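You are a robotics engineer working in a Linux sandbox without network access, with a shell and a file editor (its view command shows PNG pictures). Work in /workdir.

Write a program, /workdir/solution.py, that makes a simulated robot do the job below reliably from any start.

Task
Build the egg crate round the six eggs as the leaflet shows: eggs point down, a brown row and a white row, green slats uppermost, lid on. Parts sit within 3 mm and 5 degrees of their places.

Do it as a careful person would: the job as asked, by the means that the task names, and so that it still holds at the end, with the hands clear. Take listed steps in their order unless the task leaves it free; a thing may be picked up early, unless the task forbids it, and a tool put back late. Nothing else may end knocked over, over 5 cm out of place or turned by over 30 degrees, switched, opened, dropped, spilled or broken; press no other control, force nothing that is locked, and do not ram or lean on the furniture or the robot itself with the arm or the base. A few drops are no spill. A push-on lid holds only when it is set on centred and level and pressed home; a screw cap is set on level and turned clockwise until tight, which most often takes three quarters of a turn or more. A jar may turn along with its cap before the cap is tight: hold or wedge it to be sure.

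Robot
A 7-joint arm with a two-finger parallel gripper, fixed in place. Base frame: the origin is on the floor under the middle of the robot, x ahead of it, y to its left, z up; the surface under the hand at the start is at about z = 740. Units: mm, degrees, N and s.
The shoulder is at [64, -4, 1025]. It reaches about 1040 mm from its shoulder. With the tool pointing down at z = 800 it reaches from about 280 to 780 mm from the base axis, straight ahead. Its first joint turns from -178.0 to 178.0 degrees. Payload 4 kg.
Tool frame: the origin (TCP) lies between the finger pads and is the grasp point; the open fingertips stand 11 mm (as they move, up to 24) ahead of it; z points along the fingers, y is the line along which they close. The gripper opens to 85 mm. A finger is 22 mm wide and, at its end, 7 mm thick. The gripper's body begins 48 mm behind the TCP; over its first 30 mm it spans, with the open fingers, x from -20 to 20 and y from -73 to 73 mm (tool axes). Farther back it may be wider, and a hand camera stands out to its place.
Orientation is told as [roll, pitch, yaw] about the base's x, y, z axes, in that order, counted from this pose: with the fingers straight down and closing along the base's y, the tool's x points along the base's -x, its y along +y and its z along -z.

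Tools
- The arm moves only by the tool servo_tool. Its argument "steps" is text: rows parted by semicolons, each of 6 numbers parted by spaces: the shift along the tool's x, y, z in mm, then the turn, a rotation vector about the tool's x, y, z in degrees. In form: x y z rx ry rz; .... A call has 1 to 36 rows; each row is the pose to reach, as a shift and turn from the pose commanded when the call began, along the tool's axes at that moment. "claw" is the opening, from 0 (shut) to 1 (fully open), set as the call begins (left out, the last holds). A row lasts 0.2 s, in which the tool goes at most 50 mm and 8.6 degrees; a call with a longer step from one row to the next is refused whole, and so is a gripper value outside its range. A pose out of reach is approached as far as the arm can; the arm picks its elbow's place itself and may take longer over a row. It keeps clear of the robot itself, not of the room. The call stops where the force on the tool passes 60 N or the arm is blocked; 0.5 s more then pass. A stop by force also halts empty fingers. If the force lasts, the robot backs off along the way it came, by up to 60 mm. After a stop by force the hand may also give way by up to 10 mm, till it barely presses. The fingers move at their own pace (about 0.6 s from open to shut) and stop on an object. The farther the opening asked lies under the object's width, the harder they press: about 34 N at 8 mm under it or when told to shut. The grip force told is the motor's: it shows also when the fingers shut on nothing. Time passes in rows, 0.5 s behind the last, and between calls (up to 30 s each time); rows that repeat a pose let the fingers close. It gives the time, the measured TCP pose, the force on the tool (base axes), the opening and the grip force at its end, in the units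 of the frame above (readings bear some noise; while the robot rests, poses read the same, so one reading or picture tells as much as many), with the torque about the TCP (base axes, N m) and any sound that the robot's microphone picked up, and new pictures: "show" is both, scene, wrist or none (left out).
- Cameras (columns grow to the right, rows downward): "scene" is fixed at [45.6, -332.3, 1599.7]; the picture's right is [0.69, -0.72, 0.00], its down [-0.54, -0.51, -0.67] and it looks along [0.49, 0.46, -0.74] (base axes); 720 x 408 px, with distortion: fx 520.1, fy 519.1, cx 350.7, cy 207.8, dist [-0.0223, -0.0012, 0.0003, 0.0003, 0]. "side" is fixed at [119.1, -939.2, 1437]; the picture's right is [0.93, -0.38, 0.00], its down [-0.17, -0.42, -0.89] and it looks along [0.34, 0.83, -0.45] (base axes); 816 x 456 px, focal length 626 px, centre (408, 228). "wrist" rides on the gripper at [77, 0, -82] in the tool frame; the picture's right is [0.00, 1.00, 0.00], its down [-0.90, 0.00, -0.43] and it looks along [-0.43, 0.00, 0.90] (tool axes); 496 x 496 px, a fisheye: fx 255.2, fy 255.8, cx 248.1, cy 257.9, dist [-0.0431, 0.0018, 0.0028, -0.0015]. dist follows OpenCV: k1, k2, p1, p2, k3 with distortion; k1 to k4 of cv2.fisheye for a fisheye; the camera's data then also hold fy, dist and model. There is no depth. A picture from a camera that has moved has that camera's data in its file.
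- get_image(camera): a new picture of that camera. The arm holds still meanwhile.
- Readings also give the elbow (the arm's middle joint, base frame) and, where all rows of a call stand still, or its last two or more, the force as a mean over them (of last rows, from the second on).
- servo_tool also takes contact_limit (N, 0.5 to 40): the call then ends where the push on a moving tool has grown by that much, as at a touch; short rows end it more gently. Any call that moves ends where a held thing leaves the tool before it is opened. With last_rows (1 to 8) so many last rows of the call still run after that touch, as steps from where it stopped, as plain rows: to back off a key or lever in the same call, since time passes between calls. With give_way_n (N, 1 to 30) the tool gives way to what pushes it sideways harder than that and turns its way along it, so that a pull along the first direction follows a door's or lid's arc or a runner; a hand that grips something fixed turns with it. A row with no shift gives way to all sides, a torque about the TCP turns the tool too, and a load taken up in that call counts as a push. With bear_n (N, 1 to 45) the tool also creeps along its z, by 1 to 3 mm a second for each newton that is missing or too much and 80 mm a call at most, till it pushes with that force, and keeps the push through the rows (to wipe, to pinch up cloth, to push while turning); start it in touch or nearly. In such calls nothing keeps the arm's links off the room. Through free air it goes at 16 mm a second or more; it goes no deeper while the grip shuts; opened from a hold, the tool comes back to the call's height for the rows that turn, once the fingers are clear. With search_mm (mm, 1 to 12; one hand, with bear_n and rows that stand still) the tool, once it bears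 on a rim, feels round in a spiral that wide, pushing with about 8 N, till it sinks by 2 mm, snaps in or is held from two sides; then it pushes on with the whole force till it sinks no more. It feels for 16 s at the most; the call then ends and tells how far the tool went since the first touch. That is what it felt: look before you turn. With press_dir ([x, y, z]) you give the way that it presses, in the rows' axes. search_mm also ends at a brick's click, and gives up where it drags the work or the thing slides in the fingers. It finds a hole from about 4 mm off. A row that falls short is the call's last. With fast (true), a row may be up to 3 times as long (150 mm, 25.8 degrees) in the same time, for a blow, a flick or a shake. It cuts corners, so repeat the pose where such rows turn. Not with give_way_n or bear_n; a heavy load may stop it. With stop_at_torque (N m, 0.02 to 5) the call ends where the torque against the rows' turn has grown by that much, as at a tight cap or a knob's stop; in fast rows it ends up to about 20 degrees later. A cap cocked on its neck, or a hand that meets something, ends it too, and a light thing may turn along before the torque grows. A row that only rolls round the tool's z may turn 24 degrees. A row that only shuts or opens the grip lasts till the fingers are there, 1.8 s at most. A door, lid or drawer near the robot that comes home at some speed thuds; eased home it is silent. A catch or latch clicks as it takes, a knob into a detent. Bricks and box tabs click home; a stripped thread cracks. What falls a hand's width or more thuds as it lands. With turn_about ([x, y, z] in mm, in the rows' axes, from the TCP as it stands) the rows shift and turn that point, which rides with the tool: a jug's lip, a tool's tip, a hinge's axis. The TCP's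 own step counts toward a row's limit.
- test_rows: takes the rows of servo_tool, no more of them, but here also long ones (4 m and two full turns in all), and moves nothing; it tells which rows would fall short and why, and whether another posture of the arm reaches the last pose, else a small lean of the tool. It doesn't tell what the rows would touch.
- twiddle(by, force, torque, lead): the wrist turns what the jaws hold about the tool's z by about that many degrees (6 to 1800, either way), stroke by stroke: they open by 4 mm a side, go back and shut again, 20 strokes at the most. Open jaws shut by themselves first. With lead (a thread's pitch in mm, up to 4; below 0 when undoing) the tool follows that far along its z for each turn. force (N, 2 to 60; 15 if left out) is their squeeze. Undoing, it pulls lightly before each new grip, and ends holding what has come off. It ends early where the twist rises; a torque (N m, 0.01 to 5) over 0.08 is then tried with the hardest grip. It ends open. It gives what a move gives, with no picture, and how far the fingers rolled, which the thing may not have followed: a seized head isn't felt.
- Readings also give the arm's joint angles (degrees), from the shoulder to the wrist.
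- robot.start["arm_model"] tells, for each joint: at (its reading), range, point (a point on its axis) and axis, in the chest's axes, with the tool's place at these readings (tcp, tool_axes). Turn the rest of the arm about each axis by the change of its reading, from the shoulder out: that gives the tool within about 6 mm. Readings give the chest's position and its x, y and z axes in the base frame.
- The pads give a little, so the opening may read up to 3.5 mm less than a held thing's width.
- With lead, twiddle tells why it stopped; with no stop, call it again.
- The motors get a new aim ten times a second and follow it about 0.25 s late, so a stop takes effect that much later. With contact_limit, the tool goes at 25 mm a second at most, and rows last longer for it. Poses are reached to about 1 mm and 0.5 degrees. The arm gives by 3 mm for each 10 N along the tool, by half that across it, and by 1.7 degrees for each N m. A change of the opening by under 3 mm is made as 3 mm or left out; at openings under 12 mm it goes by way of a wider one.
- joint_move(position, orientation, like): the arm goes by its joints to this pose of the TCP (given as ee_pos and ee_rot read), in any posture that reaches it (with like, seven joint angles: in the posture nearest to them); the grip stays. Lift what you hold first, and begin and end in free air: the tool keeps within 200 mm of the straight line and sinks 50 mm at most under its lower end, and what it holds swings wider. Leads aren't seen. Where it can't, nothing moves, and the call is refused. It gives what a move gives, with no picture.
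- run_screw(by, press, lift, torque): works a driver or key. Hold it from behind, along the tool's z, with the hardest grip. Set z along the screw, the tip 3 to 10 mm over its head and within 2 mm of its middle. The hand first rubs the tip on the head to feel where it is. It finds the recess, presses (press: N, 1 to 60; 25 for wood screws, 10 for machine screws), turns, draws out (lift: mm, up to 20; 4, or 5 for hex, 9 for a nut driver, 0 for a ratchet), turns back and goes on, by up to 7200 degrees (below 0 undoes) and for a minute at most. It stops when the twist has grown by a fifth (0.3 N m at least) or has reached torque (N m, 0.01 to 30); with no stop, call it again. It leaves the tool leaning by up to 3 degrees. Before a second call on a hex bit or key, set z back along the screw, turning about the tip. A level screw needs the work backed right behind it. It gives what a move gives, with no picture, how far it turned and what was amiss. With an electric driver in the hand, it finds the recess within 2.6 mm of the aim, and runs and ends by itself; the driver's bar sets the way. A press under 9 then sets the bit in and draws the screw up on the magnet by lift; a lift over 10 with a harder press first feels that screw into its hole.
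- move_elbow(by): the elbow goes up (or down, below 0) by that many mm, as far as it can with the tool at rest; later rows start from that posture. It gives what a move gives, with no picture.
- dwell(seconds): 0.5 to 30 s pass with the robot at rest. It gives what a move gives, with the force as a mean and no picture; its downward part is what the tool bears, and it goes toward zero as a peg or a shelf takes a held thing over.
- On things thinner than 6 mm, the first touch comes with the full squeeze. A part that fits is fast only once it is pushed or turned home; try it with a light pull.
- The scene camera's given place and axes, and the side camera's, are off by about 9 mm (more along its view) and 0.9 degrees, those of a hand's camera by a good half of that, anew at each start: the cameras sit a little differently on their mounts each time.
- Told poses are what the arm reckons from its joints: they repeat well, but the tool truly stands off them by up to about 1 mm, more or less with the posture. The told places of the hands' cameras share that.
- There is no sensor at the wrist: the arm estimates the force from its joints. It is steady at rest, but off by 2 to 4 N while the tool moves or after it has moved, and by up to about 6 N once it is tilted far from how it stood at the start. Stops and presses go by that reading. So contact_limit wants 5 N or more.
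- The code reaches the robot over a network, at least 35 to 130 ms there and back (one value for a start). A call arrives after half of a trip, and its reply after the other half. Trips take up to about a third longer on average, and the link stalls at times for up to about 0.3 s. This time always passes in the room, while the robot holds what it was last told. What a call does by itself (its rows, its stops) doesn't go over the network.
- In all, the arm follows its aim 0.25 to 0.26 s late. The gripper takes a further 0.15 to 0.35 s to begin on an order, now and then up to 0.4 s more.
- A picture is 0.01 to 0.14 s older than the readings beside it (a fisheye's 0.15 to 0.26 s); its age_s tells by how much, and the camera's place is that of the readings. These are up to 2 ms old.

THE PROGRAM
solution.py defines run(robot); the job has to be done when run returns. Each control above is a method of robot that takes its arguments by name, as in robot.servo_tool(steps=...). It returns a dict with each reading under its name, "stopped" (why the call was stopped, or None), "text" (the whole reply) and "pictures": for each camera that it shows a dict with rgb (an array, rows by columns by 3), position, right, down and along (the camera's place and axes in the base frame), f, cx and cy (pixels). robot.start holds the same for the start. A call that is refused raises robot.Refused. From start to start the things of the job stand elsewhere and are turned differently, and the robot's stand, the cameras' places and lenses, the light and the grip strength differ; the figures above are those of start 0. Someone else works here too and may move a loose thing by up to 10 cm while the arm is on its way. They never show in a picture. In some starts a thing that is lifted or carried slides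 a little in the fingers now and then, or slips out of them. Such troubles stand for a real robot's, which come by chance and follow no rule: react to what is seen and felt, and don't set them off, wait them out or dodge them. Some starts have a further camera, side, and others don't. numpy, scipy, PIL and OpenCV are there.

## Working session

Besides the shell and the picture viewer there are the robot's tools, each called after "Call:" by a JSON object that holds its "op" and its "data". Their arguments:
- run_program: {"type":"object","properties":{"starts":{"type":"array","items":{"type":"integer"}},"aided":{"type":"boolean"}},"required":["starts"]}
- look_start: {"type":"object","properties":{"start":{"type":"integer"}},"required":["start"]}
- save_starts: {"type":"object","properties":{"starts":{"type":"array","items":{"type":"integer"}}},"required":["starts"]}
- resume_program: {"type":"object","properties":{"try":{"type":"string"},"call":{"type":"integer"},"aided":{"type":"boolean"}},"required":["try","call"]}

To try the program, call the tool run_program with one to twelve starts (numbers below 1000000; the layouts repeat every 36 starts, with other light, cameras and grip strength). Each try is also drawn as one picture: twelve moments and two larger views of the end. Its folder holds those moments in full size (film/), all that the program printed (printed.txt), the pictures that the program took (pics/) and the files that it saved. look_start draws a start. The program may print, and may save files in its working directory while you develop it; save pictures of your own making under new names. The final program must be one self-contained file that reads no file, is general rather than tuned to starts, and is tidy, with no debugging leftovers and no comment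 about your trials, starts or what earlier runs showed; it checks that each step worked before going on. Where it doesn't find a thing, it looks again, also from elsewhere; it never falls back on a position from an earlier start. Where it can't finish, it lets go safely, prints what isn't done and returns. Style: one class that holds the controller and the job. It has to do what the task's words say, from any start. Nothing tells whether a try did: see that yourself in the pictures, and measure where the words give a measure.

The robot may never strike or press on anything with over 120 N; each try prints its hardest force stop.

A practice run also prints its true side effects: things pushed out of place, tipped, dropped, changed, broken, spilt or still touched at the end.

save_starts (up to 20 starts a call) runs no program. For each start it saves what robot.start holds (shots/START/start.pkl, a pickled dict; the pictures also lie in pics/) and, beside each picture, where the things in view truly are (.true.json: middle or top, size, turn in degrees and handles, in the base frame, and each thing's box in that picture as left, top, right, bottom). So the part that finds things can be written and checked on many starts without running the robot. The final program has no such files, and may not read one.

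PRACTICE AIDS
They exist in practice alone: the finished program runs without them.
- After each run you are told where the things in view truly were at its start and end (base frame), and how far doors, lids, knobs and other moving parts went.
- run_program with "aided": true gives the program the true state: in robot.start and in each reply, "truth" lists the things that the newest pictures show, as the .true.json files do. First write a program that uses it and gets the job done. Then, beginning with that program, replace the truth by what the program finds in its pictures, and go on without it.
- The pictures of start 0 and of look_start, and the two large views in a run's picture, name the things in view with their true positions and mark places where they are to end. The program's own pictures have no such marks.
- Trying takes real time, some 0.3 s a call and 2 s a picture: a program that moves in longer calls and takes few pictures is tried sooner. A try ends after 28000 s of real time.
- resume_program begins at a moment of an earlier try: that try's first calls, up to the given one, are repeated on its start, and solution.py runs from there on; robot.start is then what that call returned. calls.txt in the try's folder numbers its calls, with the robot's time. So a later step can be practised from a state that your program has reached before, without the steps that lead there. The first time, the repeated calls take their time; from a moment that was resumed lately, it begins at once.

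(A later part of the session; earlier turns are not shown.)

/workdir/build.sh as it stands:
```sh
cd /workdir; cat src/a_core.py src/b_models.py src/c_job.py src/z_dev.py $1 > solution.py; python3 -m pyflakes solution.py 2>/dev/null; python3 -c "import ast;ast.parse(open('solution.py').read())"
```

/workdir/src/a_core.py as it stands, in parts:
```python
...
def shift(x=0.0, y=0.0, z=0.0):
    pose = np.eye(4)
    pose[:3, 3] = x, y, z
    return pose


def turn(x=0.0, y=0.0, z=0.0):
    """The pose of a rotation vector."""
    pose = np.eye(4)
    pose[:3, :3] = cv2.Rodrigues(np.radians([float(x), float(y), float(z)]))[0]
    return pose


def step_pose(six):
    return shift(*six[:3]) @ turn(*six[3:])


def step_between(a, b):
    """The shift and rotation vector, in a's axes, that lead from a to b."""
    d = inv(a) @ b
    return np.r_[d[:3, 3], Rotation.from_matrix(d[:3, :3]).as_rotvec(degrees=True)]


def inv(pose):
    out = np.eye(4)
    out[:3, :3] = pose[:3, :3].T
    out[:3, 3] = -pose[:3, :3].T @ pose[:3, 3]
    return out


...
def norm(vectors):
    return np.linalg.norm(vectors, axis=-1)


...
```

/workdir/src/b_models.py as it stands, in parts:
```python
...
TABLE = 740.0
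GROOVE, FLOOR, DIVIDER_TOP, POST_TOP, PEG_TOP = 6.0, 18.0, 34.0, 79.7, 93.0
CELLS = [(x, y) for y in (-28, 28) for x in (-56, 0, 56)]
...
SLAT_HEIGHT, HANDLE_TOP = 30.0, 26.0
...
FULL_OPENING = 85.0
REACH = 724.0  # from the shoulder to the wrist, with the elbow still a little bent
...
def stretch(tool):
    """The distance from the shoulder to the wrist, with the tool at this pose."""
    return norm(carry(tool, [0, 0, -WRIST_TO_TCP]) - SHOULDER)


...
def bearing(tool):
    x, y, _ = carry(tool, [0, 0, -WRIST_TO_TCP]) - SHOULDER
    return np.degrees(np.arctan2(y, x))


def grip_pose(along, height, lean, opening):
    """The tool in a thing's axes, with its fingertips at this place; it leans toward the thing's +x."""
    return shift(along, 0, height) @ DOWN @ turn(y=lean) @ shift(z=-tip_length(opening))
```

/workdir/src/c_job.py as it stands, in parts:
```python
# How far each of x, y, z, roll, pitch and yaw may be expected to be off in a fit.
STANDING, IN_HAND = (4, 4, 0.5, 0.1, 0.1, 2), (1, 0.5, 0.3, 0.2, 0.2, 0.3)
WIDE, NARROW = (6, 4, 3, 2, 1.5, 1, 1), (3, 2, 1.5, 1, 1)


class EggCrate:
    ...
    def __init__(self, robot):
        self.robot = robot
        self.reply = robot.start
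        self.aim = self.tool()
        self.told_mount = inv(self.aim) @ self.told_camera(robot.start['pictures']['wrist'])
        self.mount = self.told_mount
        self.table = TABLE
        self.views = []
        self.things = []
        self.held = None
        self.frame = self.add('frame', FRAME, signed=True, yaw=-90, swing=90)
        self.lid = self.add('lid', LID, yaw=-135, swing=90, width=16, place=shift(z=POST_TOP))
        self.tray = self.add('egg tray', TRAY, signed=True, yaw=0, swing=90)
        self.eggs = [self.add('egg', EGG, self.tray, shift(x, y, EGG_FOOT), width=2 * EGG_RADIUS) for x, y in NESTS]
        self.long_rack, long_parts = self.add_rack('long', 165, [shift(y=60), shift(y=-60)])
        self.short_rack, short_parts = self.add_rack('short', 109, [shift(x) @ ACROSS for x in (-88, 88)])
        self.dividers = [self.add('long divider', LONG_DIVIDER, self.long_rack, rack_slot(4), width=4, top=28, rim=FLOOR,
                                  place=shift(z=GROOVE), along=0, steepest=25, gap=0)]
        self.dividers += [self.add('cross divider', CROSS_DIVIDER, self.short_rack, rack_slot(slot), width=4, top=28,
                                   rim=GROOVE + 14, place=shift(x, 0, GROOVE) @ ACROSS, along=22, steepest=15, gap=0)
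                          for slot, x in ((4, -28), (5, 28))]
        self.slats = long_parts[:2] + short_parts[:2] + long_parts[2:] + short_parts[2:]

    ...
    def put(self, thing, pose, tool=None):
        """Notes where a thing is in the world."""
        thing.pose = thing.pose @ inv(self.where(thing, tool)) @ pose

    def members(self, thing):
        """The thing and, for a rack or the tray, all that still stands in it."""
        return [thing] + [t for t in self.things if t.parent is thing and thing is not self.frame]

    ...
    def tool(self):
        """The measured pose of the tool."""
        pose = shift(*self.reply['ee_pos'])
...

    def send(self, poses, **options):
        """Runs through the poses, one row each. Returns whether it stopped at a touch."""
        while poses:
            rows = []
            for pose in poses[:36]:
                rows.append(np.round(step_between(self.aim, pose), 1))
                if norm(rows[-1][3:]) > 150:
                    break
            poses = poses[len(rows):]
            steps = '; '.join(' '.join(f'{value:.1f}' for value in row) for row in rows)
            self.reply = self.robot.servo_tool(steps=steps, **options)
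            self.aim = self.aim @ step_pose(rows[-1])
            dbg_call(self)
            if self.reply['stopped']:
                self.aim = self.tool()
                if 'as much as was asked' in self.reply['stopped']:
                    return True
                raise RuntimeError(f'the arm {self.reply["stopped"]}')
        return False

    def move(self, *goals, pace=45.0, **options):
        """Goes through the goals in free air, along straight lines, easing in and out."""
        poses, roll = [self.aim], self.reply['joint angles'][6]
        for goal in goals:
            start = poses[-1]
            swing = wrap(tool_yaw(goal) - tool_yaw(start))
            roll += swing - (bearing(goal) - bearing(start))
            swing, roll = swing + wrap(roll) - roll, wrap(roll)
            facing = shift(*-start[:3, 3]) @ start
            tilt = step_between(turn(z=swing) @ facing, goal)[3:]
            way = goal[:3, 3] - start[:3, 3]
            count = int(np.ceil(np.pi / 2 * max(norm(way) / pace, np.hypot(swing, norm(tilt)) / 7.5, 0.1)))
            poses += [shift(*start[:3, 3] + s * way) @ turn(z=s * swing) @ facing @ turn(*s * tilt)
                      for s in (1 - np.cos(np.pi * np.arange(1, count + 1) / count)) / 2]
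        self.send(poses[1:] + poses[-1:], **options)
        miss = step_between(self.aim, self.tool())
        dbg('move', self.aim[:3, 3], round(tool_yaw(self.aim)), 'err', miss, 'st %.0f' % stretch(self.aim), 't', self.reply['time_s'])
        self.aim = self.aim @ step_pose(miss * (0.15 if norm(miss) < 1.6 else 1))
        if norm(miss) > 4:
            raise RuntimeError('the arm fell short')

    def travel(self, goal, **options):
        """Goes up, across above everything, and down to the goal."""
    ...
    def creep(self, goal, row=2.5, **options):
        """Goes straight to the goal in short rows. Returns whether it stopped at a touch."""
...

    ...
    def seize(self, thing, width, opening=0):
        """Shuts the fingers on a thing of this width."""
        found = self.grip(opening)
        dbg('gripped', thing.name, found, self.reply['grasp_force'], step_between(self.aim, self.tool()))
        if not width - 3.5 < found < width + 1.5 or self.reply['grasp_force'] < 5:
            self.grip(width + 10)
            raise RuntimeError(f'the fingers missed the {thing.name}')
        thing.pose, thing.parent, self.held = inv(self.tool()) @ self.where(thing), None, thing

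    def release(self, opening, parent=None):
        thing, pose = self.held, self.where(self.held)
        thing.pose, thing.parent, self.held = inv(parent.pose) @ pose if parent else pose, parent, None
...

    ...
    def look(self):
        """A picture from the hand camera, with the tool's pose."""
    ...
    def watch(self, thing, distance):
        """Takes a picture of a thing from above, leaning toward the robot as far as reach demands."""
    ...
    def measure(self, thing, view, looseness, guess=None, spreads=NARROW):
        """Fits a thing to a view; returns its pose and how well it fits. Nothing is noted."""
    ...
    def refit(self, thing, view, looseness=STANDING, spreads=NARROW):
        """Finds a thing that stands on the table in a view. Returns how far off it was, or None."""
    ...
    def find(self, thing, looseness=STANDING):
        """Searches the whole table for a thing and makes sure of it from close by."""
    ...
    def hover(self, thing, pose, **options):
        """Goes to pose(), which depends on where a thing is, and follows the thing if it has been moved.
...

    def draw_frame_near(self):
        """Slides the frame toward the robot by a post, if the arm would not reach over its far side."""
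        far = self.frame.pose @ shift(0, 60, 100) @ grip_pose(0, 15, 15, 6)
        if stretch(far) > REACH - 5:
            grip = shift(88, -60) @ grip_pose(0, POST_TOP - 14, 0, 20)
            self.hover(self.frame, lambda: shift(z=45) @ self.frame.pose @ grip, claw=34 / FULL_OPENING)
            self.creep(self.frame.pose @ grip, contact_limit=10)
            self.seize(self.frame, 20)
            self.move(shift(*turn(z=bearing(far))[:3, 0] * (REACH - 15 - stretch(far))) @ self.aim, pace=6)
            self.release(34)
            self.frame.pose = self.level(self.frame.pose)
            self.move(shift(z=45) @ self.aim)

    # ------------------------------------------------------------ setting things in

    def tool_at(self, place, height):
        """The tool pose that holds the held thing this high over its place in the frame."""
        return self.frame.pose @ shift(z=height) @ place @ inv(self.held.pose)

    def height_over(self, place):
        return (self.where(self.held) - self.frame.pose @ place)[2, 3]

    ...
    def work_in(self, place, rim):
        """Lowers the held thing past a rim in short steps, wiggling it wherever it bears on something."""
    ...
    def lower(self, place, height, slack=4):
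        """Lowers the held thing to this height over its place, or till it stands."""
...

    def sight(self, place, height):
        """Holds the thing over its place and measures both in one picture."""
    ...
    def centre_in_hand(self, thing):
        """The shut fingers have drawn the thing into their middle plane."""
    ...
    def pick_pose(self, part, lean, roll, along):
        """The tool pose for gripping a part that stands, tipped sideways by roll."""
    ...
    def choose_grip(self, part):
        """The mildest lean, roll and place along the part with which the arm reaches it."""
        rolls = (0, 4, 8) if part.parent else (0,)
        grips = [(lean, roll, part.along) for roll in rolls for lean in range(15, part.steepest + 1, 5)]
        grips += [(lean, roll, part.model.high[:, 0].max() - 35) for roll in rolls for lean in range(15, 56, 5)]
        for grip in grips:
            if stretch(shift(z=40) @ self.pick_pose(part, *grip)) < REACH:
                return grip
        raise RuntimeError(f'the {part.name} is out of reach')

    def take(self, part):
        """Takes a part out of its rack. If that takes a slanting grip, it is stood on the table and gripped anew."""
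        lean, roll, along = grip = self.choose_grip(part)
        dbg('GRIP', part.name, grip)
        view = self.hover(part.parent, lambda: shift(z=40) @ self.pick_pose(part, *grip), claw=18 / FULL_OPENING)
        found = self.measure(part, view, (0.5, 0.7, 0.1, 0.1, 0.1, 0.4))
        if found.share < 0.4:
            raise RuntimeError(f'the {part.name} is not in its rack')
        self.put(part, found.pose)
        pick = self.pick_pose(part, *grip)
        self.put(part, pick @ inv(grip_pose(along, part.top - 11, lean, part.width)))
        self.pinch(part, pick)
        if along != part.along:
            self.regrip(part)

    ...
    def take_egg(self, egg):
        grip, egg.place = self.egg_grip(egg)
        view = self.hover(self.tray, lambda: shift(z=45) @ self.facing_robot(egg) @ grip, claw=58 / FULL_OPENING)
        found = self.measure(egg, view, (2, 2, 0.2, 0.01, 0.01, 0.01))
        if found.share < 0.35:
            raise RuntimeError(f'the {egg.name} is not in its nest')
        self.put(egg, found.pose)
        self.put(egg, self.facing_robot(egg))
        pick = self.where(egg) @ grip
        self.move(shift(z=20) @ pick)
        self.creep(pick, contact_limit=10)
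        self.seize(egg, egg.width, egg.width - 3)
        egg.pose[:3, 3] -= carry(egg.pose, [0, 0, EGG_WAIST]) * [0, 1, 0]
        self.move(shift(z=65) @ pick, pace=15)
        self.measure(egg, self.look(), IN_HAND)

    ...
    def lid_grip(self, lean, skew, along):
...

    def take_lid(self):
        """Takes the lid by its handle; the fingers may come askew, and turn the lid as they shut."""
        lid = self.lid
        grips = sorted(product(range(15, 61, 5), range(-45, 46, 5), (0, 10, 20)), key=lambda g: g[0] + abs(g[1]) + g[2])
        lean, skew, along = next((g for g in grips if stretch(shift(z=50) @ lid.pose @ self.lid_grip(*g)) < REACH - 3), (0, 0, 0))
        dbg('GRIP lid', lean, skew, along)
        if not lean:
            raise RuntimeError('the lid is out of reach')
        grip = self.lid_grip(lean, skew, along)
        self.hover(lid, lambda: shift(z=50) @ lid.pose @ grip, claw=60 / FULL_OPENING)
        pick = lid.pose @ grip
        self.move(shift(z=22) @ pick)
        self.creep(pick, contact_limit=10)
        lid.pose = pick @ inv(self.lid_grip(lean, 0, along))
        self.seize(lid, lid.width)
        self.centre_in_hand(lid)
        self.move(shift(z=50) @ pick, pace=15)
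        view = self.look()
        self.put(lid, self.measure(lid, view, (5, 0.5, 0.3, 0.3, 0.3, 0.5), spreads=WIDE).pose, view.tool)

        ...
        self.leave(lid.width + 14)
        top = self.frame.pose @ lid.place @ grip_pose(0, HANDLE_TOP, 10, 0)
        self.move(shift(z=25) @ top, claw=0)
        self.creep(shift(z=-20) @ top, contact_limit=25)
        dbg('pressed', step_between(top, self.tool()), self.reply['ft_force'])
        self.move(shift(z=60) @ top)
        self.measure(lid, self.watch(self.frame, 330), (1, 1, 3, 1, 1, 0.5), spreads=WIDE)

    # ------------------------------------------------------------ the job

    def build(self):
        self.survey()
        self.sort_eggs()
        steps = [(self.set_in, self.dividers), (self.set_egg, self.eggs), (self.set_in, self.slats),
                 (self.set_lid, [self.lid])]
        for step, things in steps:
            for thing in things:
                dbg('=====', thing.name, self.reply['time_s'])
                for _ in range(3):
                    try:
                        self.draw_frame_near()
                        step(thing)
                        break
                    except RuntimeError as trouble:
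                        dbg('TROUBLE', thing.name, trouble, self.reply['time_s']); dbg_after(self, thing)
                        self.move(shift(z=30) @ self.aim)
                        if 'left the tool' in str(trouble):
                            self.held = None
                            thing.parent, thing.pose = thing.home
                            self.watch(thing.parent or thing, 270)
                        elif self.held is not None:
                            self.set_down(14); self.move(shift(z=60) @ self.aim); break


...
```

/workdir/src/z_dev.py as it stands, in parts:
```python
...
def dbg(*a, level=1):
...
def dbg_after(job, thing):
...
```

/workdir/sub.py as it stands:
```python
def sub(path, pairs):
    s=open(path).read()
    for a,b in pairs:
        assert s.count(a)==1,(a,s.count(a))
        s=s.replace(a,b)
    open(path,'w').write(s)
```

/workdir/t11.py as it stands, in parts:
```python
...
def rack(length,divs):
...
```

View /workdir/v/m.png

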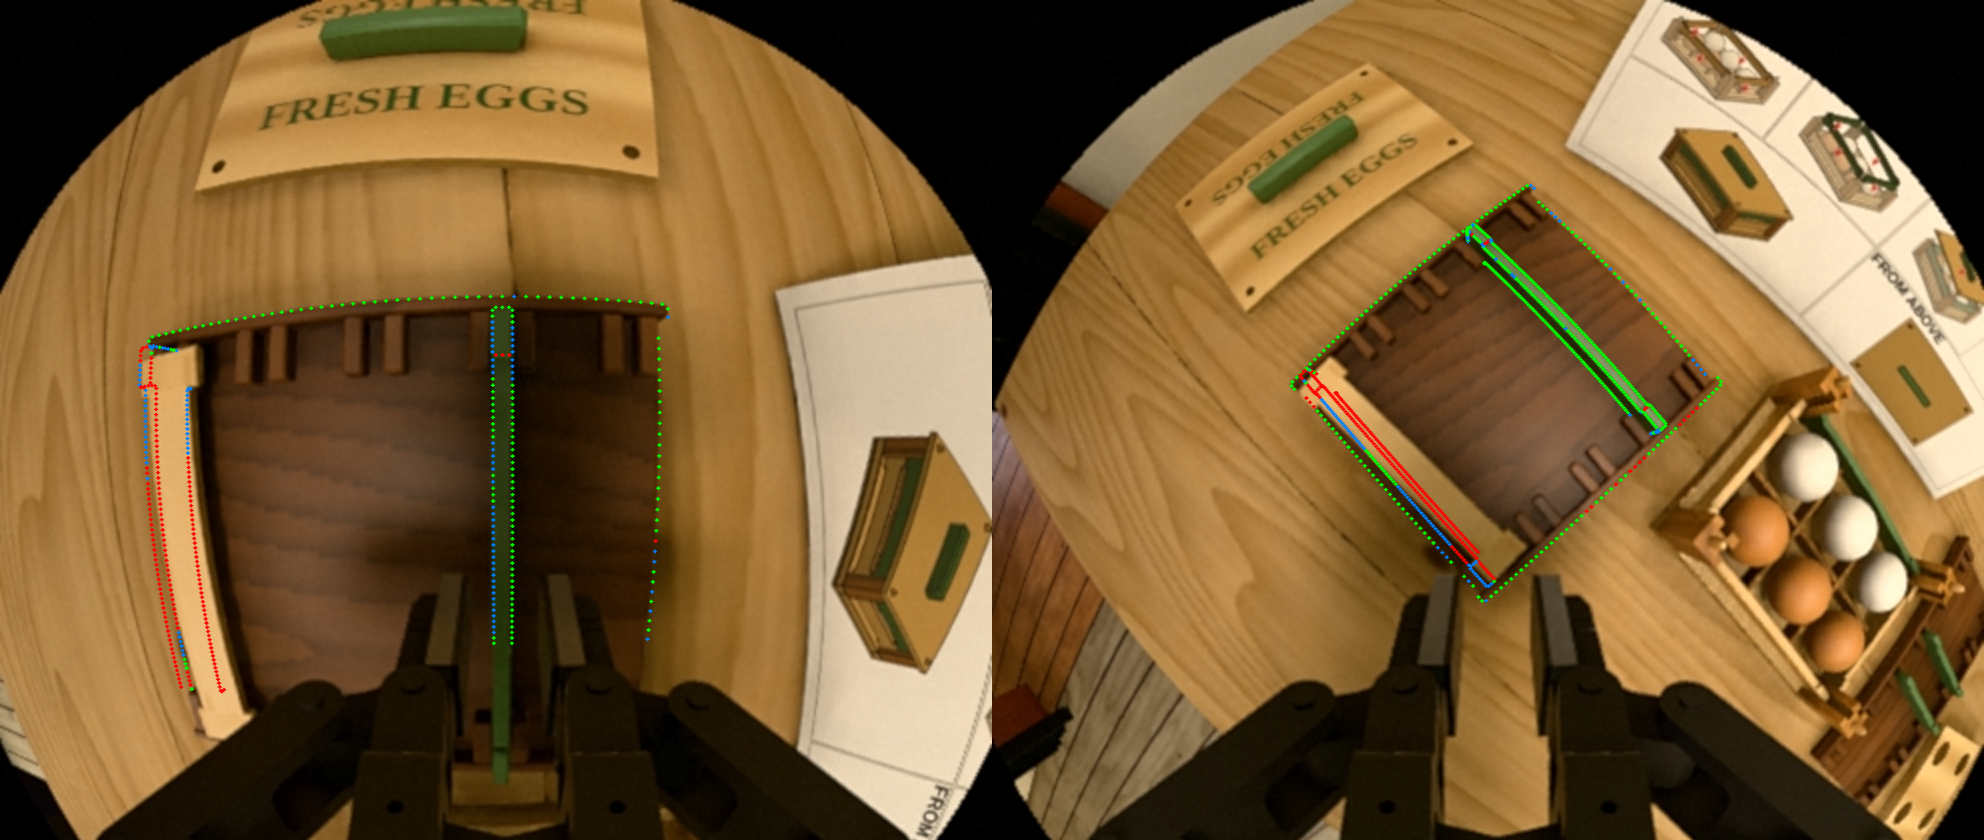

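```bash
cd /workdir; python3 - <<'E'
from sub import sub
s=open('src/c_job.py').read()
def cut(a,b): return s[s.index(a):s.index(b)]
sub('src/c_job.py',[
("place=shift(z=POST_TOP))","place=shift(z=LID_SEAT))"),
("""        miss = step_between(self.aim, self.tool())
        dbg('move'""","""        if norm(step_between(self.aim, self.tool())) > 2.5:
            dbg('LATE', step_between(self.aim, self.tool()), self.reply['text'][:600].replace('\\n', ' | '))
            self.send([self.aim] * 8)
        miss = step_between(self.aim, self.tool())
        dbg('move'"""),
("""        self.aim = self.aim @ step_pose(miss * (0.15 if norm(miss) < 1.6 else 1))
        if norm(miss) > 4:
            raise RuntimeError('the arm fell short')
""","""        if norm(miss) > 4:
            raise RuntimeError('the arm fell short')
        self.aim = self.aim @ step_pose(0.15 * miss)
"""),
("""                raise RuntimeError(f'the arm {self.reply["stopped"]}')
        return False
""","""                raise RuntimeError(f'the arm {self.reply["stopped"]}')
            if self.held and self.reply['grip_width'] < self.held_width - 2.5:
                raise RuntimeError('the held thing left the tool')
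        return False
"""),
("or self.reply['grasp_force'] < 5:","or self.reply['grasp_force'] < 2:"),
("None, thing\n\n    def release","None, thing\n        self.held_width = found\n\n    def release"),
("self.seize(egg, egg.width, egg.width - 3)","self.seize(egg, egg.width, egg.width - 5)"),
(cut("    def draw_frame_near(self):","    # ------------------------------------------------------------ setting things in"),
'''    def slide(self, thing, grip, opening, way):
        """Pinches a thing that is too far to work at, and slides it over the table."""
        dbg('SLIDE', thing.name, way)
        self.hover(thing, lambda: shift(z=45) @ thing.pose @ grip, claw=opening / FULL_OPENING)
        self.creep(thing.pose @ grip, contact_limit=10)
        self.grip(0)
        self.move(shift(*way) @ self.aim, pace=10)
        self.grip(opening)
        thing.pose = shift(*way) @ thing.pose
        self.move(shift(z=45) @ self.aim)

    def draw_frame_near(self):
        """Slides the frame toward the robot by a post, if the arm would not reach over its far side."""
        far = self.frame.pose @ shift(0, 60, 100) @ grip_pose(0, 15, 15, 6)
        if stretch(far) > REACH - 5:
            way = turn(z=bearing(far))[:2, 0] * (REACH - 15 - stretch(far))
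            self.slide(self.frame, shift(88, -60) @ grip_pose(0, POST_TOP - 14, 0, 20), 34, way)

'''),
("""        for grip in grips:
            if stretch(shift(z=40) @ self.pick_pose(part, *grip)) < REACH:
                return grip
        raise RuntimeError(f'the {part.name} is out of reach')
""","""        return next((grip for grip in grips if stretch(shift(z=40) @ self.pick_pose(part, *grip)) < REACH - 2), None)

    def draw_rack_near(self, rack):
        first = self.members(rack)[1]
        grip = self.choose_grip(first)
        if grip is None:
            raise RuntimeError(f'the {rack.name} is out of reach')
        self.slide(rack, inv(rack.pose) @ self.pick_pose(first, *grip), 18, -38 * rack.pose[:2, 1])
"""),
("for roll in rolls for lean in range(15, 56, 5)]","for roll in rolls for lean in range(15, 46, 5)]"),
("""        lean, roll, along = grip = self.choose_grip(part)
""","""        while self.choose_grip(part) is None:
            self.draw_rack_near(part.parent)
        lean, roll, along = grip = self.choose_grip(part)
"""),
(cut("    def take_lid(self):","    # ------------------------------------------------------------ the job"),
'''    def choose_lid_grip(self, steepest, skew, margin):
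        grips = sorted(product(range(15, steepest + 1, 5), range(-skew, skew + 1, 5), (0, 10, 20)),
                       key=lambda grip: np.abs(grip).sum())
        return next((grip for grip in grips
                     if stretch(shift(z=50) @ self.lid.pose @ self.lid_grip(*grip)) < REACH - margin), None)

    def draw_lid_near(self):
        """Slides the lid nearer by its handle; the fingers come askew and turn it as they shut."""
        lid, grip = self.lid, self.choose_lid_grip(60, 50, 12)
        if grip is None:
            raise RuntimeError('the lid is out of reach')
        dbg('GRIP lid', grip)
        self.slide(lid, self.lid_grip(*grip), 62, (min(450 - lid.pose[0, 3], -40), 12))
        lid.pose = lid.pose @ shift(grip[2]) @ turn(z=grip[1]) @ shift(-grip[2])
        if self.refit(lid, self.watch(lid, 300)) is None:
            self.find(lid)

    def take_lid(self):
        lid = self.lid
        if self.choose_lid_grip(35, 10, 8) is None:
            self.draw_lid_near()
        lean, skew, along = self.choose_lid_grip(35, 10, 8)
        dbg('GRIP lid', lean, skew, along)
        grip = self.lid_grip(lean, skew, along)
        self.hover(lid, lambda: shift(z=50) @ lid.pose @ grip, claw=40 / FULL_OPENING)
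        pick = lid.pose @ grip
        self.move(shift(z=22) @ pick)
        self.creep(pick, contact_limit=10)
        lid.pose = pick @ inv(self.lid_grip(lean, 0, along))
        self.seize(lid, lid.width)
        self.centre_in_hand(lid)
        self.move(shift(z=50) @ pick, pace=15)
        view = self.look()
        self.put(lid, self.measure(lid, view, SLID, spreads=WIDE).pose, view.tool)

    def set_lid(self, lid):
        if lid is not self.held:
            self.take_lid()
        self.sight(lid.place @ shift(x=130), 45)
        self.move(self.tool_at(lid.place, 32))
        view = self.look()
        self.put(lid, self.measure(lid, view, SLID, spreads=WIDE).pose, view.tool)
        self.work_in(lid.place, PEG_TOP - LID_SEAT)
        self.lower(lid.place, -2, slack=8)
        self.release(lid.width + 14, self.frame)
        lid.pose = lid.place
        top = self.frame.pose @ lid.place @ grip_pose(0, HANDLE_TOP, 0, 0)
        self.move(shift(z=30) @ self.aim, pace=15)
        self.move(shift(z=10) @ top, claw=0)
        self.creep(top)
        dbg('on top', step_between(top, self.tool()), self.reply['ft_force'])
        self.send([self.aim] * 15, bear_n=25)
        dbg('pressed', step_between(top, self.tool()), self.reply['ft_force'], self.reply['text'][:500].replace('\\n', ' | '))
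        self.move(shift(z=60) @ top)
        found = self.measure(lid, self.watch(self.frame, 330), (1, 1, 3, 1, 1, 0.5), spreads=WIDE)
        dbg('LEFT', lid.name, found.change, found.share, found.count)

'''),
("(1, 0.5, 0.3, 0.2, 0.2, 0.3)\n","(1, 0.5, 0.3, 0.2, 0.2, 0.3)\nSLID = (3, 0.5, 3, 0.3, 2, 0.5)\n"),
("""                            self.watch(thing.parent or thing, 270)
""","""                            view = self.watch(thing.parent or thing, 270)
                            if thing is not self.lid and self.measure(thing, view, (1, 1, 0.1, 0.1, 0.1, 0.5)).share < 0.5:
                                thing.parent = thing.pose = None
                                break
"""),
("""                    except RuntimeError as trouble:
                        dbg('TROUBLE', thing.name, trouble, self.reply['time_s']); dbg_after(self, thing)
                        self.move(shift(z=30) @ self.aim)
                        if 'left the tool' in str(trouble):
                            self.held = None
""","""                    except RuntimeError as trouble:
                        dbg('TROUBLE', thing.name, trouble, self.reply['time_s'], self.reply['ee_pos']); dbg_after(self, thing)
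                        if 'left the tool' in str(trouble):
                            self.held = None
                        self.move(shift(z=30) @ self.aim)
                        if 'left the tool' in str(trouble):
"""),
])
sub('src/b_models.py',[("GROOVE, FLOOR, DIVIDER_TOP, POST_TOP, PEG_TOP = 6.0, 18.0, 34.0, 79.7, 93.0","GROOVE, FLOOR, LID_SEAT, POST_TOP, PEG_TOP = 6.0, 18.0, 78.5, 79.7, 93.0")])
E
sh build.sh
```

```text
(no output)
```

Call:
{"op": "run_program", "data": {"starts": [0,1,2,3,5,6,7,12,13,14], "aided": true}}

```text
start 0: the program ran to its end; ended at 652 s after 389 calls; force stops 0; side effects: none; picture: runs/013_start0/film.png
truly, at the start (base frame, mm): egg crate frame middle [651.0, 237.0, 786.0], turned -87.0 degrees; long slat middle [541.0, 463.0, 763.0], turned -88.0 degrees; short slat middle [548.0, 38.0, 763.0], turned -86.0 degrees; long slat middle [585.0, 464.0, 763.0], turned -88.0 degrees; short slat middle [592.0, 41.0, 763.0], turned -86.0 degrees; long slat middle [629.0, 465.0, 763.0], turned -88.0 degrees; short slat middle [636.0, 44.0, 763.0], turned -86.0 degrees; long slat middle [673.0, 467.0, 763.0], turned -88.0 degrees; short slat middle [680.0, 47.0, 763.0], turned -86.0 degrees; long divider middle [716.0, 468.0, 762.0], turned -88.0 degrees; cross divider middle [724.0, 51.0, 762.0], turned -86.0 degrees; cross divider middle [768.0, 54.0, 762.0], turned -86.0 degrees; brown egg middle [502.0, -154.0, 776.0], turned -61.0 degrees; brown egg middle [568.0, -117.0, 776.0], turned -61.0 degrees; brown egg middle [635.0, -80.0, 776.0], turned -61.0 degrees; white egg middle [540.0, -221.0, 776.0], turned -61.0 degrees
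truly, at the end (base frame, mm): egg crate frame middle [650.0, 241.0, 786.0], turned -87.0 degrees; long slat middle [710.0, 244.0, 773.0], turned -88.0 degrees; short slat middle [647.0, 329.0, 773.0], turned -177.0 degrees; long slat middle [590.0, 239.0, 773.0], turned -88.0 degrees; short slat middle [655.0, 153.0, 773.0], turned -177.0 degrees; long slat middle [710.0, 243.0, 803.0], turned -88.0 degrees; short slat middle [647.0, 328.0, 803.0], turned -178.0 degrees; long slat middle [590.0, 238.0, 803.0], turned -88.0 degrees; short slat middle [654.0, 153.0, 803.0], turned -178.0 degrees; long divider middle [650.0, 241.0, 760.0], turned -87.0 degrees; cross divider middle [649.0, 269.0, 760.0], turned -178.0 degrees; cross divider middle [652.0, 213.0, 760.0], turned -177.0 degrees; brown egg middle [620.0, 296.0, 775.0], turned 108.0 degrees; brown egg middle [568.0, -120.0, 776.0], turned -63.0 degrees; brown egg middle [624.0, 183.0, 775.0], turned 170.0 degrees; white egg middle [675.0, 299.0, 775.0], turned 15.0 degrees
Not done: the arm fell short.

start 1: the program ran to its end; ended at 335 s after 190 calls; force stops 0; side effects: none; picture: runs/013_start1/film.png
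truly, at the start (base frame, mm): egg crate frame middle [610.0, 238.0, 786.0], turned -96.0 degrees; long slat middle [575.0, 456.0, 763.0], turned -83.0 degrees; short slat middle [505.0, 52.0, 763.0], turned -98.0 degrees; long slat middle [618.0, 461.0, 763.0], turned -83.0 degrees; short slat middle [549.0, 46.0, 763.0], turned -98.0 degrees; long slat middle [662.0, 466.0, 763.0], turned -83.0 degrees; short slat middle [592.0, 40.0, 763.0], turned -98.0 degrees; long slat middle [706.0, 472.0, 763.0], turned -83.0 degrees; short slat middle [636.0, 35.0, 763.0], turned -98.0 degrees; long divider middle [749.0, 477.0, 762.0], turned -83.0 degrees; cross divider middle [679.0, 29.0, 762.0], turned -98.0 degrees; cross divider middle [723.0, 23.0, 762.0], turned -98.0 degrees; brown egg middle [611.0, -119.0, 776.0], turned -85.0 degrees; brown egg middle [687.0, -113.0, 776.0], turned -85.0 degrees; brown egg middle [762.0, -107.0, 776.0], turned -85.0 degrees; white egg middle [617.0, -195.0, 776.0], turned -85.0 degrees
truly, at the end (base frame, mm): egg crate frame middle [611.0, 238.0, 786.0], turned -96.0 degrees; long slat middle [575.0, 455.0, 763.0], turned -83.0 degrees; short slat middle [505.0, 52.0, 763.0], turned -98.0 degrees; long slat middle [618.0, 461.0, 763.0], turned -83.0 degrees; short slat middle [548.0, 46.0, 763.0], turned -98.0 degrees; long slat middle [662.0, 466.0, 763.0], turned -83.0 degrees; short slat middle [592.0, 41.0, 763.0], turned -98.0 degrees; long slat middle [705.0, 471.0, 763.0], turned -83.0 degrees; short slat middle [636.0, 35.0, 763.0], turned -98.0 degrees; long divider middle [611.0, 239.0, 760.0], turned -96.0 degrees; cross divider middle [615.0, 266.0, 760.0], turned 173.0 degrees; cross divider middle [609.0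, 211.0, 760.0], turned 174.0 degrees; brown egg middle [589.0, 297.0, 776.0], turned 53.0 degrees; brown egg middle [583.0, 241.0, 776.0], turned -127.0 degrees; brown egg middle [577.0, 186.0, 776.0], turned 142.0 degrees; white egg middle [645.0, 291.0, 775.0], turned -26.0 degrees
Not done: the arm fell short.

start 2: the program ran to its end; ended at 706 s after 402 calls; force stops 0; side effects: none; picture: runs/013_start2/film.png
truly, at the start (base frame, mm): egg crate frame middle [652.0, 232.0, 786.0], turned -98.0 degrees; long slat middle [519.0, 455.0, 763.0], turned -85.0 degrees; short slat middle [540.0, 45.0, 763.0], turned -90.0 degrees; long slat middle [563.0, 459.0, 763.0], turned -85.0 degrees; short slat middle [584.0, 45.0, 763.0], turned -90.0 degrees; long slat middle [606.0, 463.0, 763.0], turned -85.0 degrees; short slat middle [628.0, 45.0, 763.0], turned -90.0 degrees; long slat middle [650.0, 467.0, 763.0], turned -85.0 degrees; short slat middle [672.0, 45.0, 763.0], turned -90.0 degrees; long divider middle [694.0, 471.0, 762.0], turned -85.0 degrees; cross divider middle [716.0, 45.0, 762.0], turned -90.0 degrees; cross divider middle [760.0, 45.0, 762.0], turned -90.0 degrees; brown egg middle [675.0, -69.0, 776.0], turned -108.0 degrees; brown egg middle [748.0, -92.0, 776.0], turned -108.0 degrees; brown egg middle [820.0, -115.0, 776.0], turned -108.0 degrees; white egg middle [652.0, -141.0, 776.0], turned -108.0 degrees
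truly, at the end (base frame, mm): egg crate frame middle [653.0, 235.0, 786.0], turned -98.0 degrees; long slat middle [712.0, 227.0, 773.0], turned -97.0 degrees; short slat middle [664.0, 322.0, 773.0], turned 172.0 degrees; long slat middle [593.0, 243.0, 773.0], turned -97.0 degrees; short slat middle [641.0, 148.0, 773.0], turned 172.0 degrees; long slat middle [712.0, 228.0, 803.0], turned -98.0 degrees; short slat middle [665.0, 322.0, 803.0], turned 172.0 degrees; long slat middle [593.0, 243.0, 803.0], turned -97.0 degrees; short slat middle [642.0, 148.0, 803.0], turned 172.0 degrees; long divider middle [653.0, 235.0, 760.0], turned -98.0 degrees; cross divider middle [657.0, 263.0, 760.0], turned 172.0 degrees; cross divider middle [649.0, 208.0, 760.0], turned 172.0 degrees; brown egg middle [617.0, 182.0, 775.0], turned 120.0 degrees; brown egg middle [626.0, 240.0, 775.0], turned -147.0 degrees; brown egg middle [632.0, 294.0, 775.0], turned 37.0 degrees; white egg middle [688.0, 287.0, 775.0], turned -53.0 degrees
Not done: the arm fell short.

start 3: the program ran to its end; ended at 86 s after 41 calls; force stops 0; side effects: none; picture: runs/013_start3/film.png
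truly, at the start (base frame, mm): egg crate frame middle [655.0, 249.0, 786.0], turned -115.0 degrees; long slat middle [478.0, 475.0, 763.0], turned -89.0 degrees; short slat middle [508.0, 43.0, 763.0], turned -92.0 degrees; long slat middle [522.0, 476.0, 763.0], turned -89.0 degrees; short slat middle [552.0, 41.0, 763.0], turned -92.0 degrees; long slat middle [566.0, 477.0, 763.0], turned -89.0 degrees; short slat middle [596.0, 39.0, 763.0], turned -92.0 degrees; long slat middle [610.0, 478.0, 763.0], turned -89.0 degrees; short slat middle [640.0, 38.0, 763.0], turned -92.0 degrees; long divider middle [654.0, 479.0, 762.0], turned -89.0 degrees; cross divider middle [684.0, 36.0, 762.0], turned -92.0 degrees; cross divider middle [728.0, 34.0, 762.0], turned -92.0 degrees; brown egg middle [642.0, -107.0, 776.0], turned -81.0 degrees; brown egg middle [717.0, -95.0, 776.0], turned -81.0 degrees; brown egg middle [792.0, -83.0, 776.0], turned -81.0 degrees; white egg middle [654.0, -182.0, 776.0], turned -81.0 degrees
truly, at the end (base frame, mm): egg crate frame middle [655.0, 249.0, 786.0], turned -115.0 degrees; long slat middle [478.0, 475.0, 763.0], turned -89.0 degrees; short slat middle [508.0, 43.0, 763.0], turned -92.0 degrees; long slat middle [522.0, 476.0, 763.0], turned -89.0 degrees; short slat middle [552.0, 41.0, 763.0], turned -92.0 degrees; long slat middle [566.0, 477.0, 763.0], turned -89.0 degrees; short slat middle [596.0, 39.0, 763.0], turned -92.0 degrees; long slat middle [610.0, 478.0, 763.0], turned -89.0 degrees; short slat middle [640.0, 38.0, 763.0], turned -92.0 degrees; long divider middle [654.0, 479.0, 762.0], turned -89.0 degrees; cross divider middle [684.0, 36.0, 762.0], turned -92.0 degrees; cross divider middle [728.0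, 34.0, 762.0], turned -92.0 degrees; brown egg middle [642.0, -107.0, 776.0], turned -81.0 degrees; brown egg middle [717.0, -95.0, 776.0], turned -81.0 degrees; brown egg middle [792.0, -83.0, 776.0], turned -81.0 degrees; white egg middle [654.0, -182.0, 776.0], turned -81.0 degrees
Not done: the frame is not to be seen.

start 5: the program ran to its end; ended at 615 s after 366 calls; force stops 0; side effects: none; picture: runs/013_start5/film.png
truly, at the start (base frame, mm): egg crate frame middle [606.0, 230.0, 786.0], turned -97.0 degrees; long slat middle [490.0, 474.0, 763.0], turned -89.0 degrees; short slat middle [540.0, 45.0, 763.0], turned -90.0 degrees; long slat middle [534.0, 475.0, 763.0], turned -89.0 degrees; short slat middle [584.0, 45.0, 763.0], turned -90.0 degrees; long slat middle [578.0, 476.0, 763.0], turned -89.0 degrees; short slat middle [628.0, 45.0, 763.0], turned -90.0 degrees; long slat middle [622.0, 477.0, 763.0], turned -89.0 degrees; short slat middle [672.0, 45.0, 763.0], turned -90.0 degrees; long divider middle [666.0, 478.0, 762.0], turned -89.0 degrees; cross divider middle [716.0, 45.0, 762.0], turned -90.0 degrees; cross divider middle [760.0, 45.0, 762.0], turned -90.0 degrees; brown egg middle [452.0, -68.0, 776.0], turned -105.0 degrees; brown egg middle [525.0, -88.0, 776.0], turned -105.0 degrees; brown egg middle [598.0, -107.0, 776.0], turned -105.0 degrees; white egg middle [432.0, -141.0, 776.0], turned -105.0 degrees
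truly, at the end (base frame, mm): egg crate frame middle [607.0, 231.0, 786.0], turned -97.0 degrees; long slat middle [667.0, 224.0, 773.0], turned -97.0 degrees; short slat middle [618.0, 318.0, 773.0], turned 173.0 degrees; long slat middle [547.0, 238.0, 773.0], turned -97.0 degrees; short slat middle [597.0, 144.0, 773.0], turned 173.0 degrees; long slat middle [667.0, 224.0, 803.0], turned -97.0 degrees; short slat middle [618.0, 319.0, 803.0], turned 173.0 degrees; long slat middle [548.0, 238.0, 803.0], turned -97.0 degrees; short slat middle [597.0, 144.0, 803.0], turned 173.0 degrees; long divider middle [607.0, 230.0, 760.0], turned -97.0 degrees; cross divider middle [611.0, 259.0, 760.0], turned 173.0 degrees; cross divider middle [604.0, 203.0, 760.0], turned 173.0 degrees; brown egg middle [573.0, 179.0, 775.0], turned 128.0 degrees; brown egg middle [586.0, 290.0, 775.0], turned 38.0 degrees; brown egg middle [579.0, 234.0, 775.0], turned -142.0 degrees; white egg middle [628.0, 172.0, 775.0], turned -138.0 degrees
Not done: the arm fell short.

start 6: the program ran to its end; ended at 672 s after 379 calls; force stops 0; side effects: none; picture: runs/013_start6/film.png
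truly, at the start (base frame, mm): egg crate frame middle [665.0, 231.0, 786.0], turned -99.0 degrees; long slat middle [434.0, 455.0, 763.0], turned -85.0 degrees; short slat middle [500.0, 22.0, 763.0], turned -86.0 degrees; long slat middle [478.0, 459.0, 763.0], turned -85.0 degrees; short slat middle [544.0, 26.0, 763.0], turned -86.0 degrees; long slat middle [521.0, 463.0, 763.0], turned -85.0 degrees; short slat middle [588.0, 29.0, 763.0], turned -86.0 degrees; long slat middle [565.0, 466.0, 763.0], turned -85.0 degrees; short slat middle [632.0, 32.0, 763.0], turned -86.0 degrees; long divider middle [609.0, 470.0, 762.0], turned -85.0 degrees; cross divider middle [676.0, 36.0, 762.0], turned -86.0 degrees; cross divider middle [720.0, 39.0, 762.0], turned -86.0 degrees; brown egg middle [555.0, -137.0, 776.0], turned -81.0 degrees; brown egg middle [630.0, -125.0, 776.0], turned -81.0 degrees; brown egg middle [705.0, -112.0, 776.0], turned -81.0 degrees; white egg middle [567.0, -212.0, 776.0], turned -81.0 degrees
truly, at the end (base frame, mm): egg crate frame middle [666.0, 232.0, 786.0], turned -99.0 degrees; long slat middle [725.0, 223.0, 773.0], turned -99.0 degrees; short slat middle [680.0, 319.0, 773.0], turned 171.0 degrees; long slat middle [607.0, 243.0, 773.0], turned -99.0 degrees; short slat middle [652.0, 146.0, 773.0], turned 170.0 degrees; long slat middle [726.0, 223.0, 803.0], turned -99.0 degrees; short slat middle [681.0, 319.0, 803.0], turned 170.0 degrees; long slat middle [607.0, 243.0, 803.0], turned -100.0 degrees; short slat middle [652.0, 146.0, 803.0], turned 171.0 degrees; long divider middle [666.0, 232.0, 760.0], turned -99.0 degrees; cross divider middle [671.0, 260.0, 760.0], turned 171.0 degrees; cross divider middle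 [662.0, 204.0, 760.0], turned 171.0 degrees; brown egg middle [648.0, 293.0, 775.0], turned 65.0 degrees; brown egg middle [638.0, 237.0, 775.0], turned -116.0 degrees; brown egg middle [628.0, 182.0, 775.0], turned 150.0 degrees; white egg middle [703.0, 283.0, 775.0], turned -24.0 degrees
Not done: the arm fell short.

start 7: the program ran to its end; ended at 629 s after 375 calls; force stops 0; side effects: none; picture: runs/013_start7/film.png
truly, at the start (base frame, mm): egg crate frame middle [651.0, 241.0, 786.0], turned -101.0 degrees; long slat middle [535.0, 463.0, 763.0], turned -86.0 degrees; short slat middle [540.0, 45.0, 763.0], turned -90.0 degrees; long slat middle [579.0, 466.0, 763.0], turned -86.0 degrees; short slat middle [584.0, 45.0, 763.0], turned -90.0 degrees; long slat middle [623.0, 469.0, 763.0], turned -86.0 degrees; short slat middle [628.0, 45.0, 763.0], turned -90.0 degrees; long slat middle [667.0, 472.0, 763.0], turned -86.0 degrees; short slat middle [672.0, 45.0, 763.0], turned -90.0 degrees; long divider middle [710.0, 475.0, 762.0], turned -86.0 degrees; cross divider middle [716.0, 45.0, 762.0], turned -90.0 degrees; cross divider middle [760.0, 45.0, 762.0], turned -90.0 degrees; brown egg middle [535.0, -68.0, 776.0], turned -88.0 degrees; brown egg middle [611.0, -66.0, 776.0], turned -88.0 degrees; brown egg middle [687.0, -63.0, 776.0], turned -88.0 degrees; white egg middle [538.0, -144.0, 776.0], turned -88.0 degrees
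truly, at the end (base frame, mm): egg crate frame middle [651.0, 242.0, 786.0], turned -100.0 degrees; long slat middle [711.0, 232.0, 773.0], turned -100.0 degrees; short slat middle [668.0, 329.0, 773.0], turned 170.0 degrees; long slat middle [593.0, 254.0, 773.0], turned -100.0 degrees; short slat middle [636.0, 155.0, 773.0], turned 170.0 degrees; long slat middle [710.0, 231.0, 803.0], turned -100.0 degrees; short slat middle [667.0, 329.0, 803.0], turned 170.0 degrees; long slat middle [592.0, 253.0, 803.0], turned -100.0 degrees; short slat middle [635.0, 156.0, 803.0], turned 170.0 degrees; long divider middle [652.0, 243.0, 760.0], turned -101.0 degrees; cross divider middle [657.0, 270.0, 760.0], turned 170.0 degrees; cross divider middle [646.0, 215.0, 760.0], turned 170.0 degrees; brown egg middle [614.0, 192.0, 776.0], turned 133.0 degrees; brown egg middle [634.0, 302.0, 775.0], turned 35.0 degrees; brown egg middle [624.0, 247.0, 775.0], turned -142.0 degrees; white egg middle [688.0, 292.0, 775.0], turned -27.0 degrees
Not done: the arm fell short.

start 12: the program ran to its end; ended at 671 s after 388 calls; force stops 0; side effects: none; picture: runs/013_start12/film.png
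truly, at the start (base frame, mm): egg crate frame middle [631.0, 231.0, 786.0], turned -83.0 degrees; long slat middle [593.0, 451.0, 763.0], turned -85.0 degrees; short slat middle [494.0, 9.0, 763.0], turned -85.0 degrees; long slat middle [637.0, 455.0, 763.0], turned -85.0 degrees; short slat middle [538.0, 13.0, 763.0], turned -85.0 degrees; long slat middle [681.0, 460.0, 763.0], turned -85.0 degrees; short slat middle [582.0, 17.0, 763.0], turned -85.0 degrees; long slat middle [725.0, 464.0, 763.0], turned -85.0 degrees; short slat middle [625.0, 21.0, 763.0], turned -85.0 degrees; long divider middle [769.0, 468.0, 762.0], turned -85.0 degrees; cross divider middle [669.0, 25.0, 762.0], turned -85.0 degrees; cross divider middle [713.0, 29.0, 762.0], turned -85.0 degrees; brown egg middle [545.0, -115.0, 776.0], turned -92.0 degrees; brown egg middle [621.0, -117.0, 776.0], turned -92.0 degrees; brown egg middle [697.0, -120.0, 776.0], turned -92.0 degrees; white egg middle [542.0, -191.0, 776.0], turned -92.0 degrees
truly, at the end (base frame, mm): egg crate frame middle [633.0, 234.0, 786.0], turned -83.0 degrees; long slat middle [693.0, 242.0, 773.0], turned -83.0 degrees; short slat middle [622.0, 322.0, 773.0], turned -173.0 degrees; long slat middle [574.0, 227.0, 773.0], turned -83.0 degrees; short slat middle [644.0, 146.0, 773.0], turned -173.0 degrees; long slat middle [693.0, 242.0, 803.0], turned -83.0 degrees; short slat middle [622.0, 322.0, 803.0], turned -173.0 degrees; long slat middle [574.0, 226.0, 803.0], turned -83.0 degrees; short slat middle [645.0, 147.0, 803.0], turned -173.0 degrees; long divider middle [634.0, 234.0, 760.0], turned -83.0 degrees; cross divider middle [630.0, 262.0, 760.0], turned -173.0 degrees; cross divider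 middle [637.0, 207.0, 760.0], turned -173.0 degrees; brown egg middle [598.0, 287.0, 775.0], turned 63.0 degrees; brown egg middle [613.0, 174.0, 775.0], turned 145.0 degrees; brown egg middle [605.0, 231.0, 775.0], turned -120.0 degrees; white egg middle [654.0, 293.0, 775.0], turned -11.0 degrees
Not done: the arm fell short.

start 13: the program ran to its end; ended at 671 s after 393 calls; force stops 0; side effects: none; picture: runs/013_start13/film.png
truly, at the start (base frame, mm): egg crate frame middle [619.0, 241.0, 786.0], turned -89.0 degrees; long slat middle [536.0, 472.0, 763.0], turned -87.0 degrees; short slat middle [545.0, 59.0, 763.0], turned -90.0 degrees; long slat middle [580.0, 474.0, 763.0], turned -87.0 degrees; short slat middle [589.0, 59.0, 763.0], turned -90.0 degrees; long slat middle [624.0, 476.0, 763.0], turned -87.0 degrees; short slat middle [633.0, 59.0, 763.0], turned -90.0 degrees; long slat middle [668.0, 479.0, 763.0], turned -87.0 degrees; short slat middle [677.0, 60.0, 763.0], turned -90.0 degrees; long divider middle [712.0, 481.0, 762.0], turned -87.0 degrees; cross divider middle [721.0, 60.0, 762.0], turned -90.0 degrees; cross divider middle [765.0, 60.0, 762.0], turned -90.0 degrees; brown egg middle [625.0, -85.0, 776.0], turned -110.0 degrees; brown egg middle [697.0, -111.0, 776.0], turned -110.0 degrees; brown egg middle [768.0, -136.0, 776.0], turned -110.0 degrees; white egg middle [599.0, -156.0, 776.0], turned -110.0 degrees
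truly, at the end (base frame, mm): egg crate frame middle [620.0, 244.0, 786.0], turned -90.0 degrees; long slat middle [680.0, 244.0, 773.0], turned -90.0 degrees; short slat middle [620.0, 332.0, 773.0], turned 180.0 degrees; long slat middle [560.0, 244.0, 773.0], turned -90.0 degrees; short slat middle [620.0, 155.0, 773.0], turned 180.0 degrees; long slat middle [680.0, 243.0, 803.0], turned -90.0 degrees; short slat middle [621.0, 332.0, 803.0], turned 180.0 degrees; long slat middle [560.0, 244.0, 803.0], turned -90.0 degrees; short slat middle [360.0, 261.0, 755.0], turned -90.0 degrees; long divider middle [620.0, 244.0, 760.0], turned -90.0 degrees; cross divider middle [621.0, 272.0, 760.0], turned 180.0 degrees; cross divider middle [620.0, 216.0, 760.0], turned 180.0 degrees; brown egg middle [591.0, 187.0, 775.0], turned 131.0 degrees; brown egg middle [592.0, 244.0, 775.0], turned -138.0 degrees; brown egg middle [592.0, 300.0, 775.0], turned 43.0 degrees; white egg middle [648.0, 299.0, 775.0], turned -45.0 degrees
Not done: the arm fell short.

start 14: the program ran to its end; ended at 612 s after 353 calls; force stops 0; side effects: none; picture: runs/013_start14/film.png
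truly, at the start (base frame, mm): egg crate frame middle [605.0, 233.0, 786.0], turned -88.0 degrees; long slat middle [534.0, 480.0, 763.0], turned -99.0 degrees; short slat middle [526.0, 45.0, 763.0], turned -90.0 degrees; long slat middle [577.0, 474.0, 763.0], turned -99.0 degrees; short slat middle [570.0, 45.0, 763.0], turned -90.0 degrees; long slat middle [621.0, 467.0, 763.0], turned -99.0 degrees; short slat middle [614.0, 45.0, 763.0], turned -90.0 degrees; long slat middle [664.0, 461.0, 763.0], turned -99.0 degrees; short slat middle [658.0, 44.0, 763.0], turned -90.0 degrees; long divider middle [708.0, 454.0, 762.0], turned -99.0 degrees; cross divider middle [702.0, 44.0, 762.0], turned -90.0 degrees; cross divider middle [746.0, 44.0, 762.0], turned -90.0 degrees; brown egg middle [588.0, -86.0, 776.0], turned -127.0 degrees; brown egg middle [649.0, -131.0, 776.0], turned -127.0 degrees; brown egg middle [710.0, -177.0, 776.0], turned -127.0 degrees; white egg middle [542.0, -146.0, 776.0], turned -127.0 degrees
truly, at the end (base frame, mm): egg crate frame middle [603.0, 236.0, 786.0], turned -89.0 degrees; long slat middle [663.0, 238.0, 773.0], turned -89.0 degrees; short slat middle [602.0, 324.0, 773.0], turned -179.0 degrees; long slat middle [543.0, 236.0, 773.0], turned -89.0 degrees; short slat middle [605.0, 149.0, 773.0], turned -179.0 degrees; long slat middle [663.0, 237.0, 803.0], turned -89.0 degrees; short slat middle [603.0, 325.0, 803.0], turned -179.0 degrees; long slat middle [543.0, 236.0, 803.0], turned -89.0 degrees; short slat middle [605.0, 149.0, 803.0], turned -179.0 degrees; long divider middle [603.0, 236.0, 760.0], turned -89.0 degrees; cross divider middle [603.0, 265.0, 760.0], turned -179.0 degrees; cross divider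 middle [604.0, 208.0, 760.0], turned -179.0 degrees; brown egg middle [576.0, 180.0, 775.0], turned 106.0 degrees; brown egg middle [575.0, 292.0, 775.0], turned 16.0 degrees; brown egg middle [575.0, 236.0, 775.0], turned -164.0 degrees; white egg middle [631.0, 293.0, 775.0], turned -74.0 degrees
Not done: the arm stopped in row 3: the held thing left the tool; the commanded pose is now the measured one.
```

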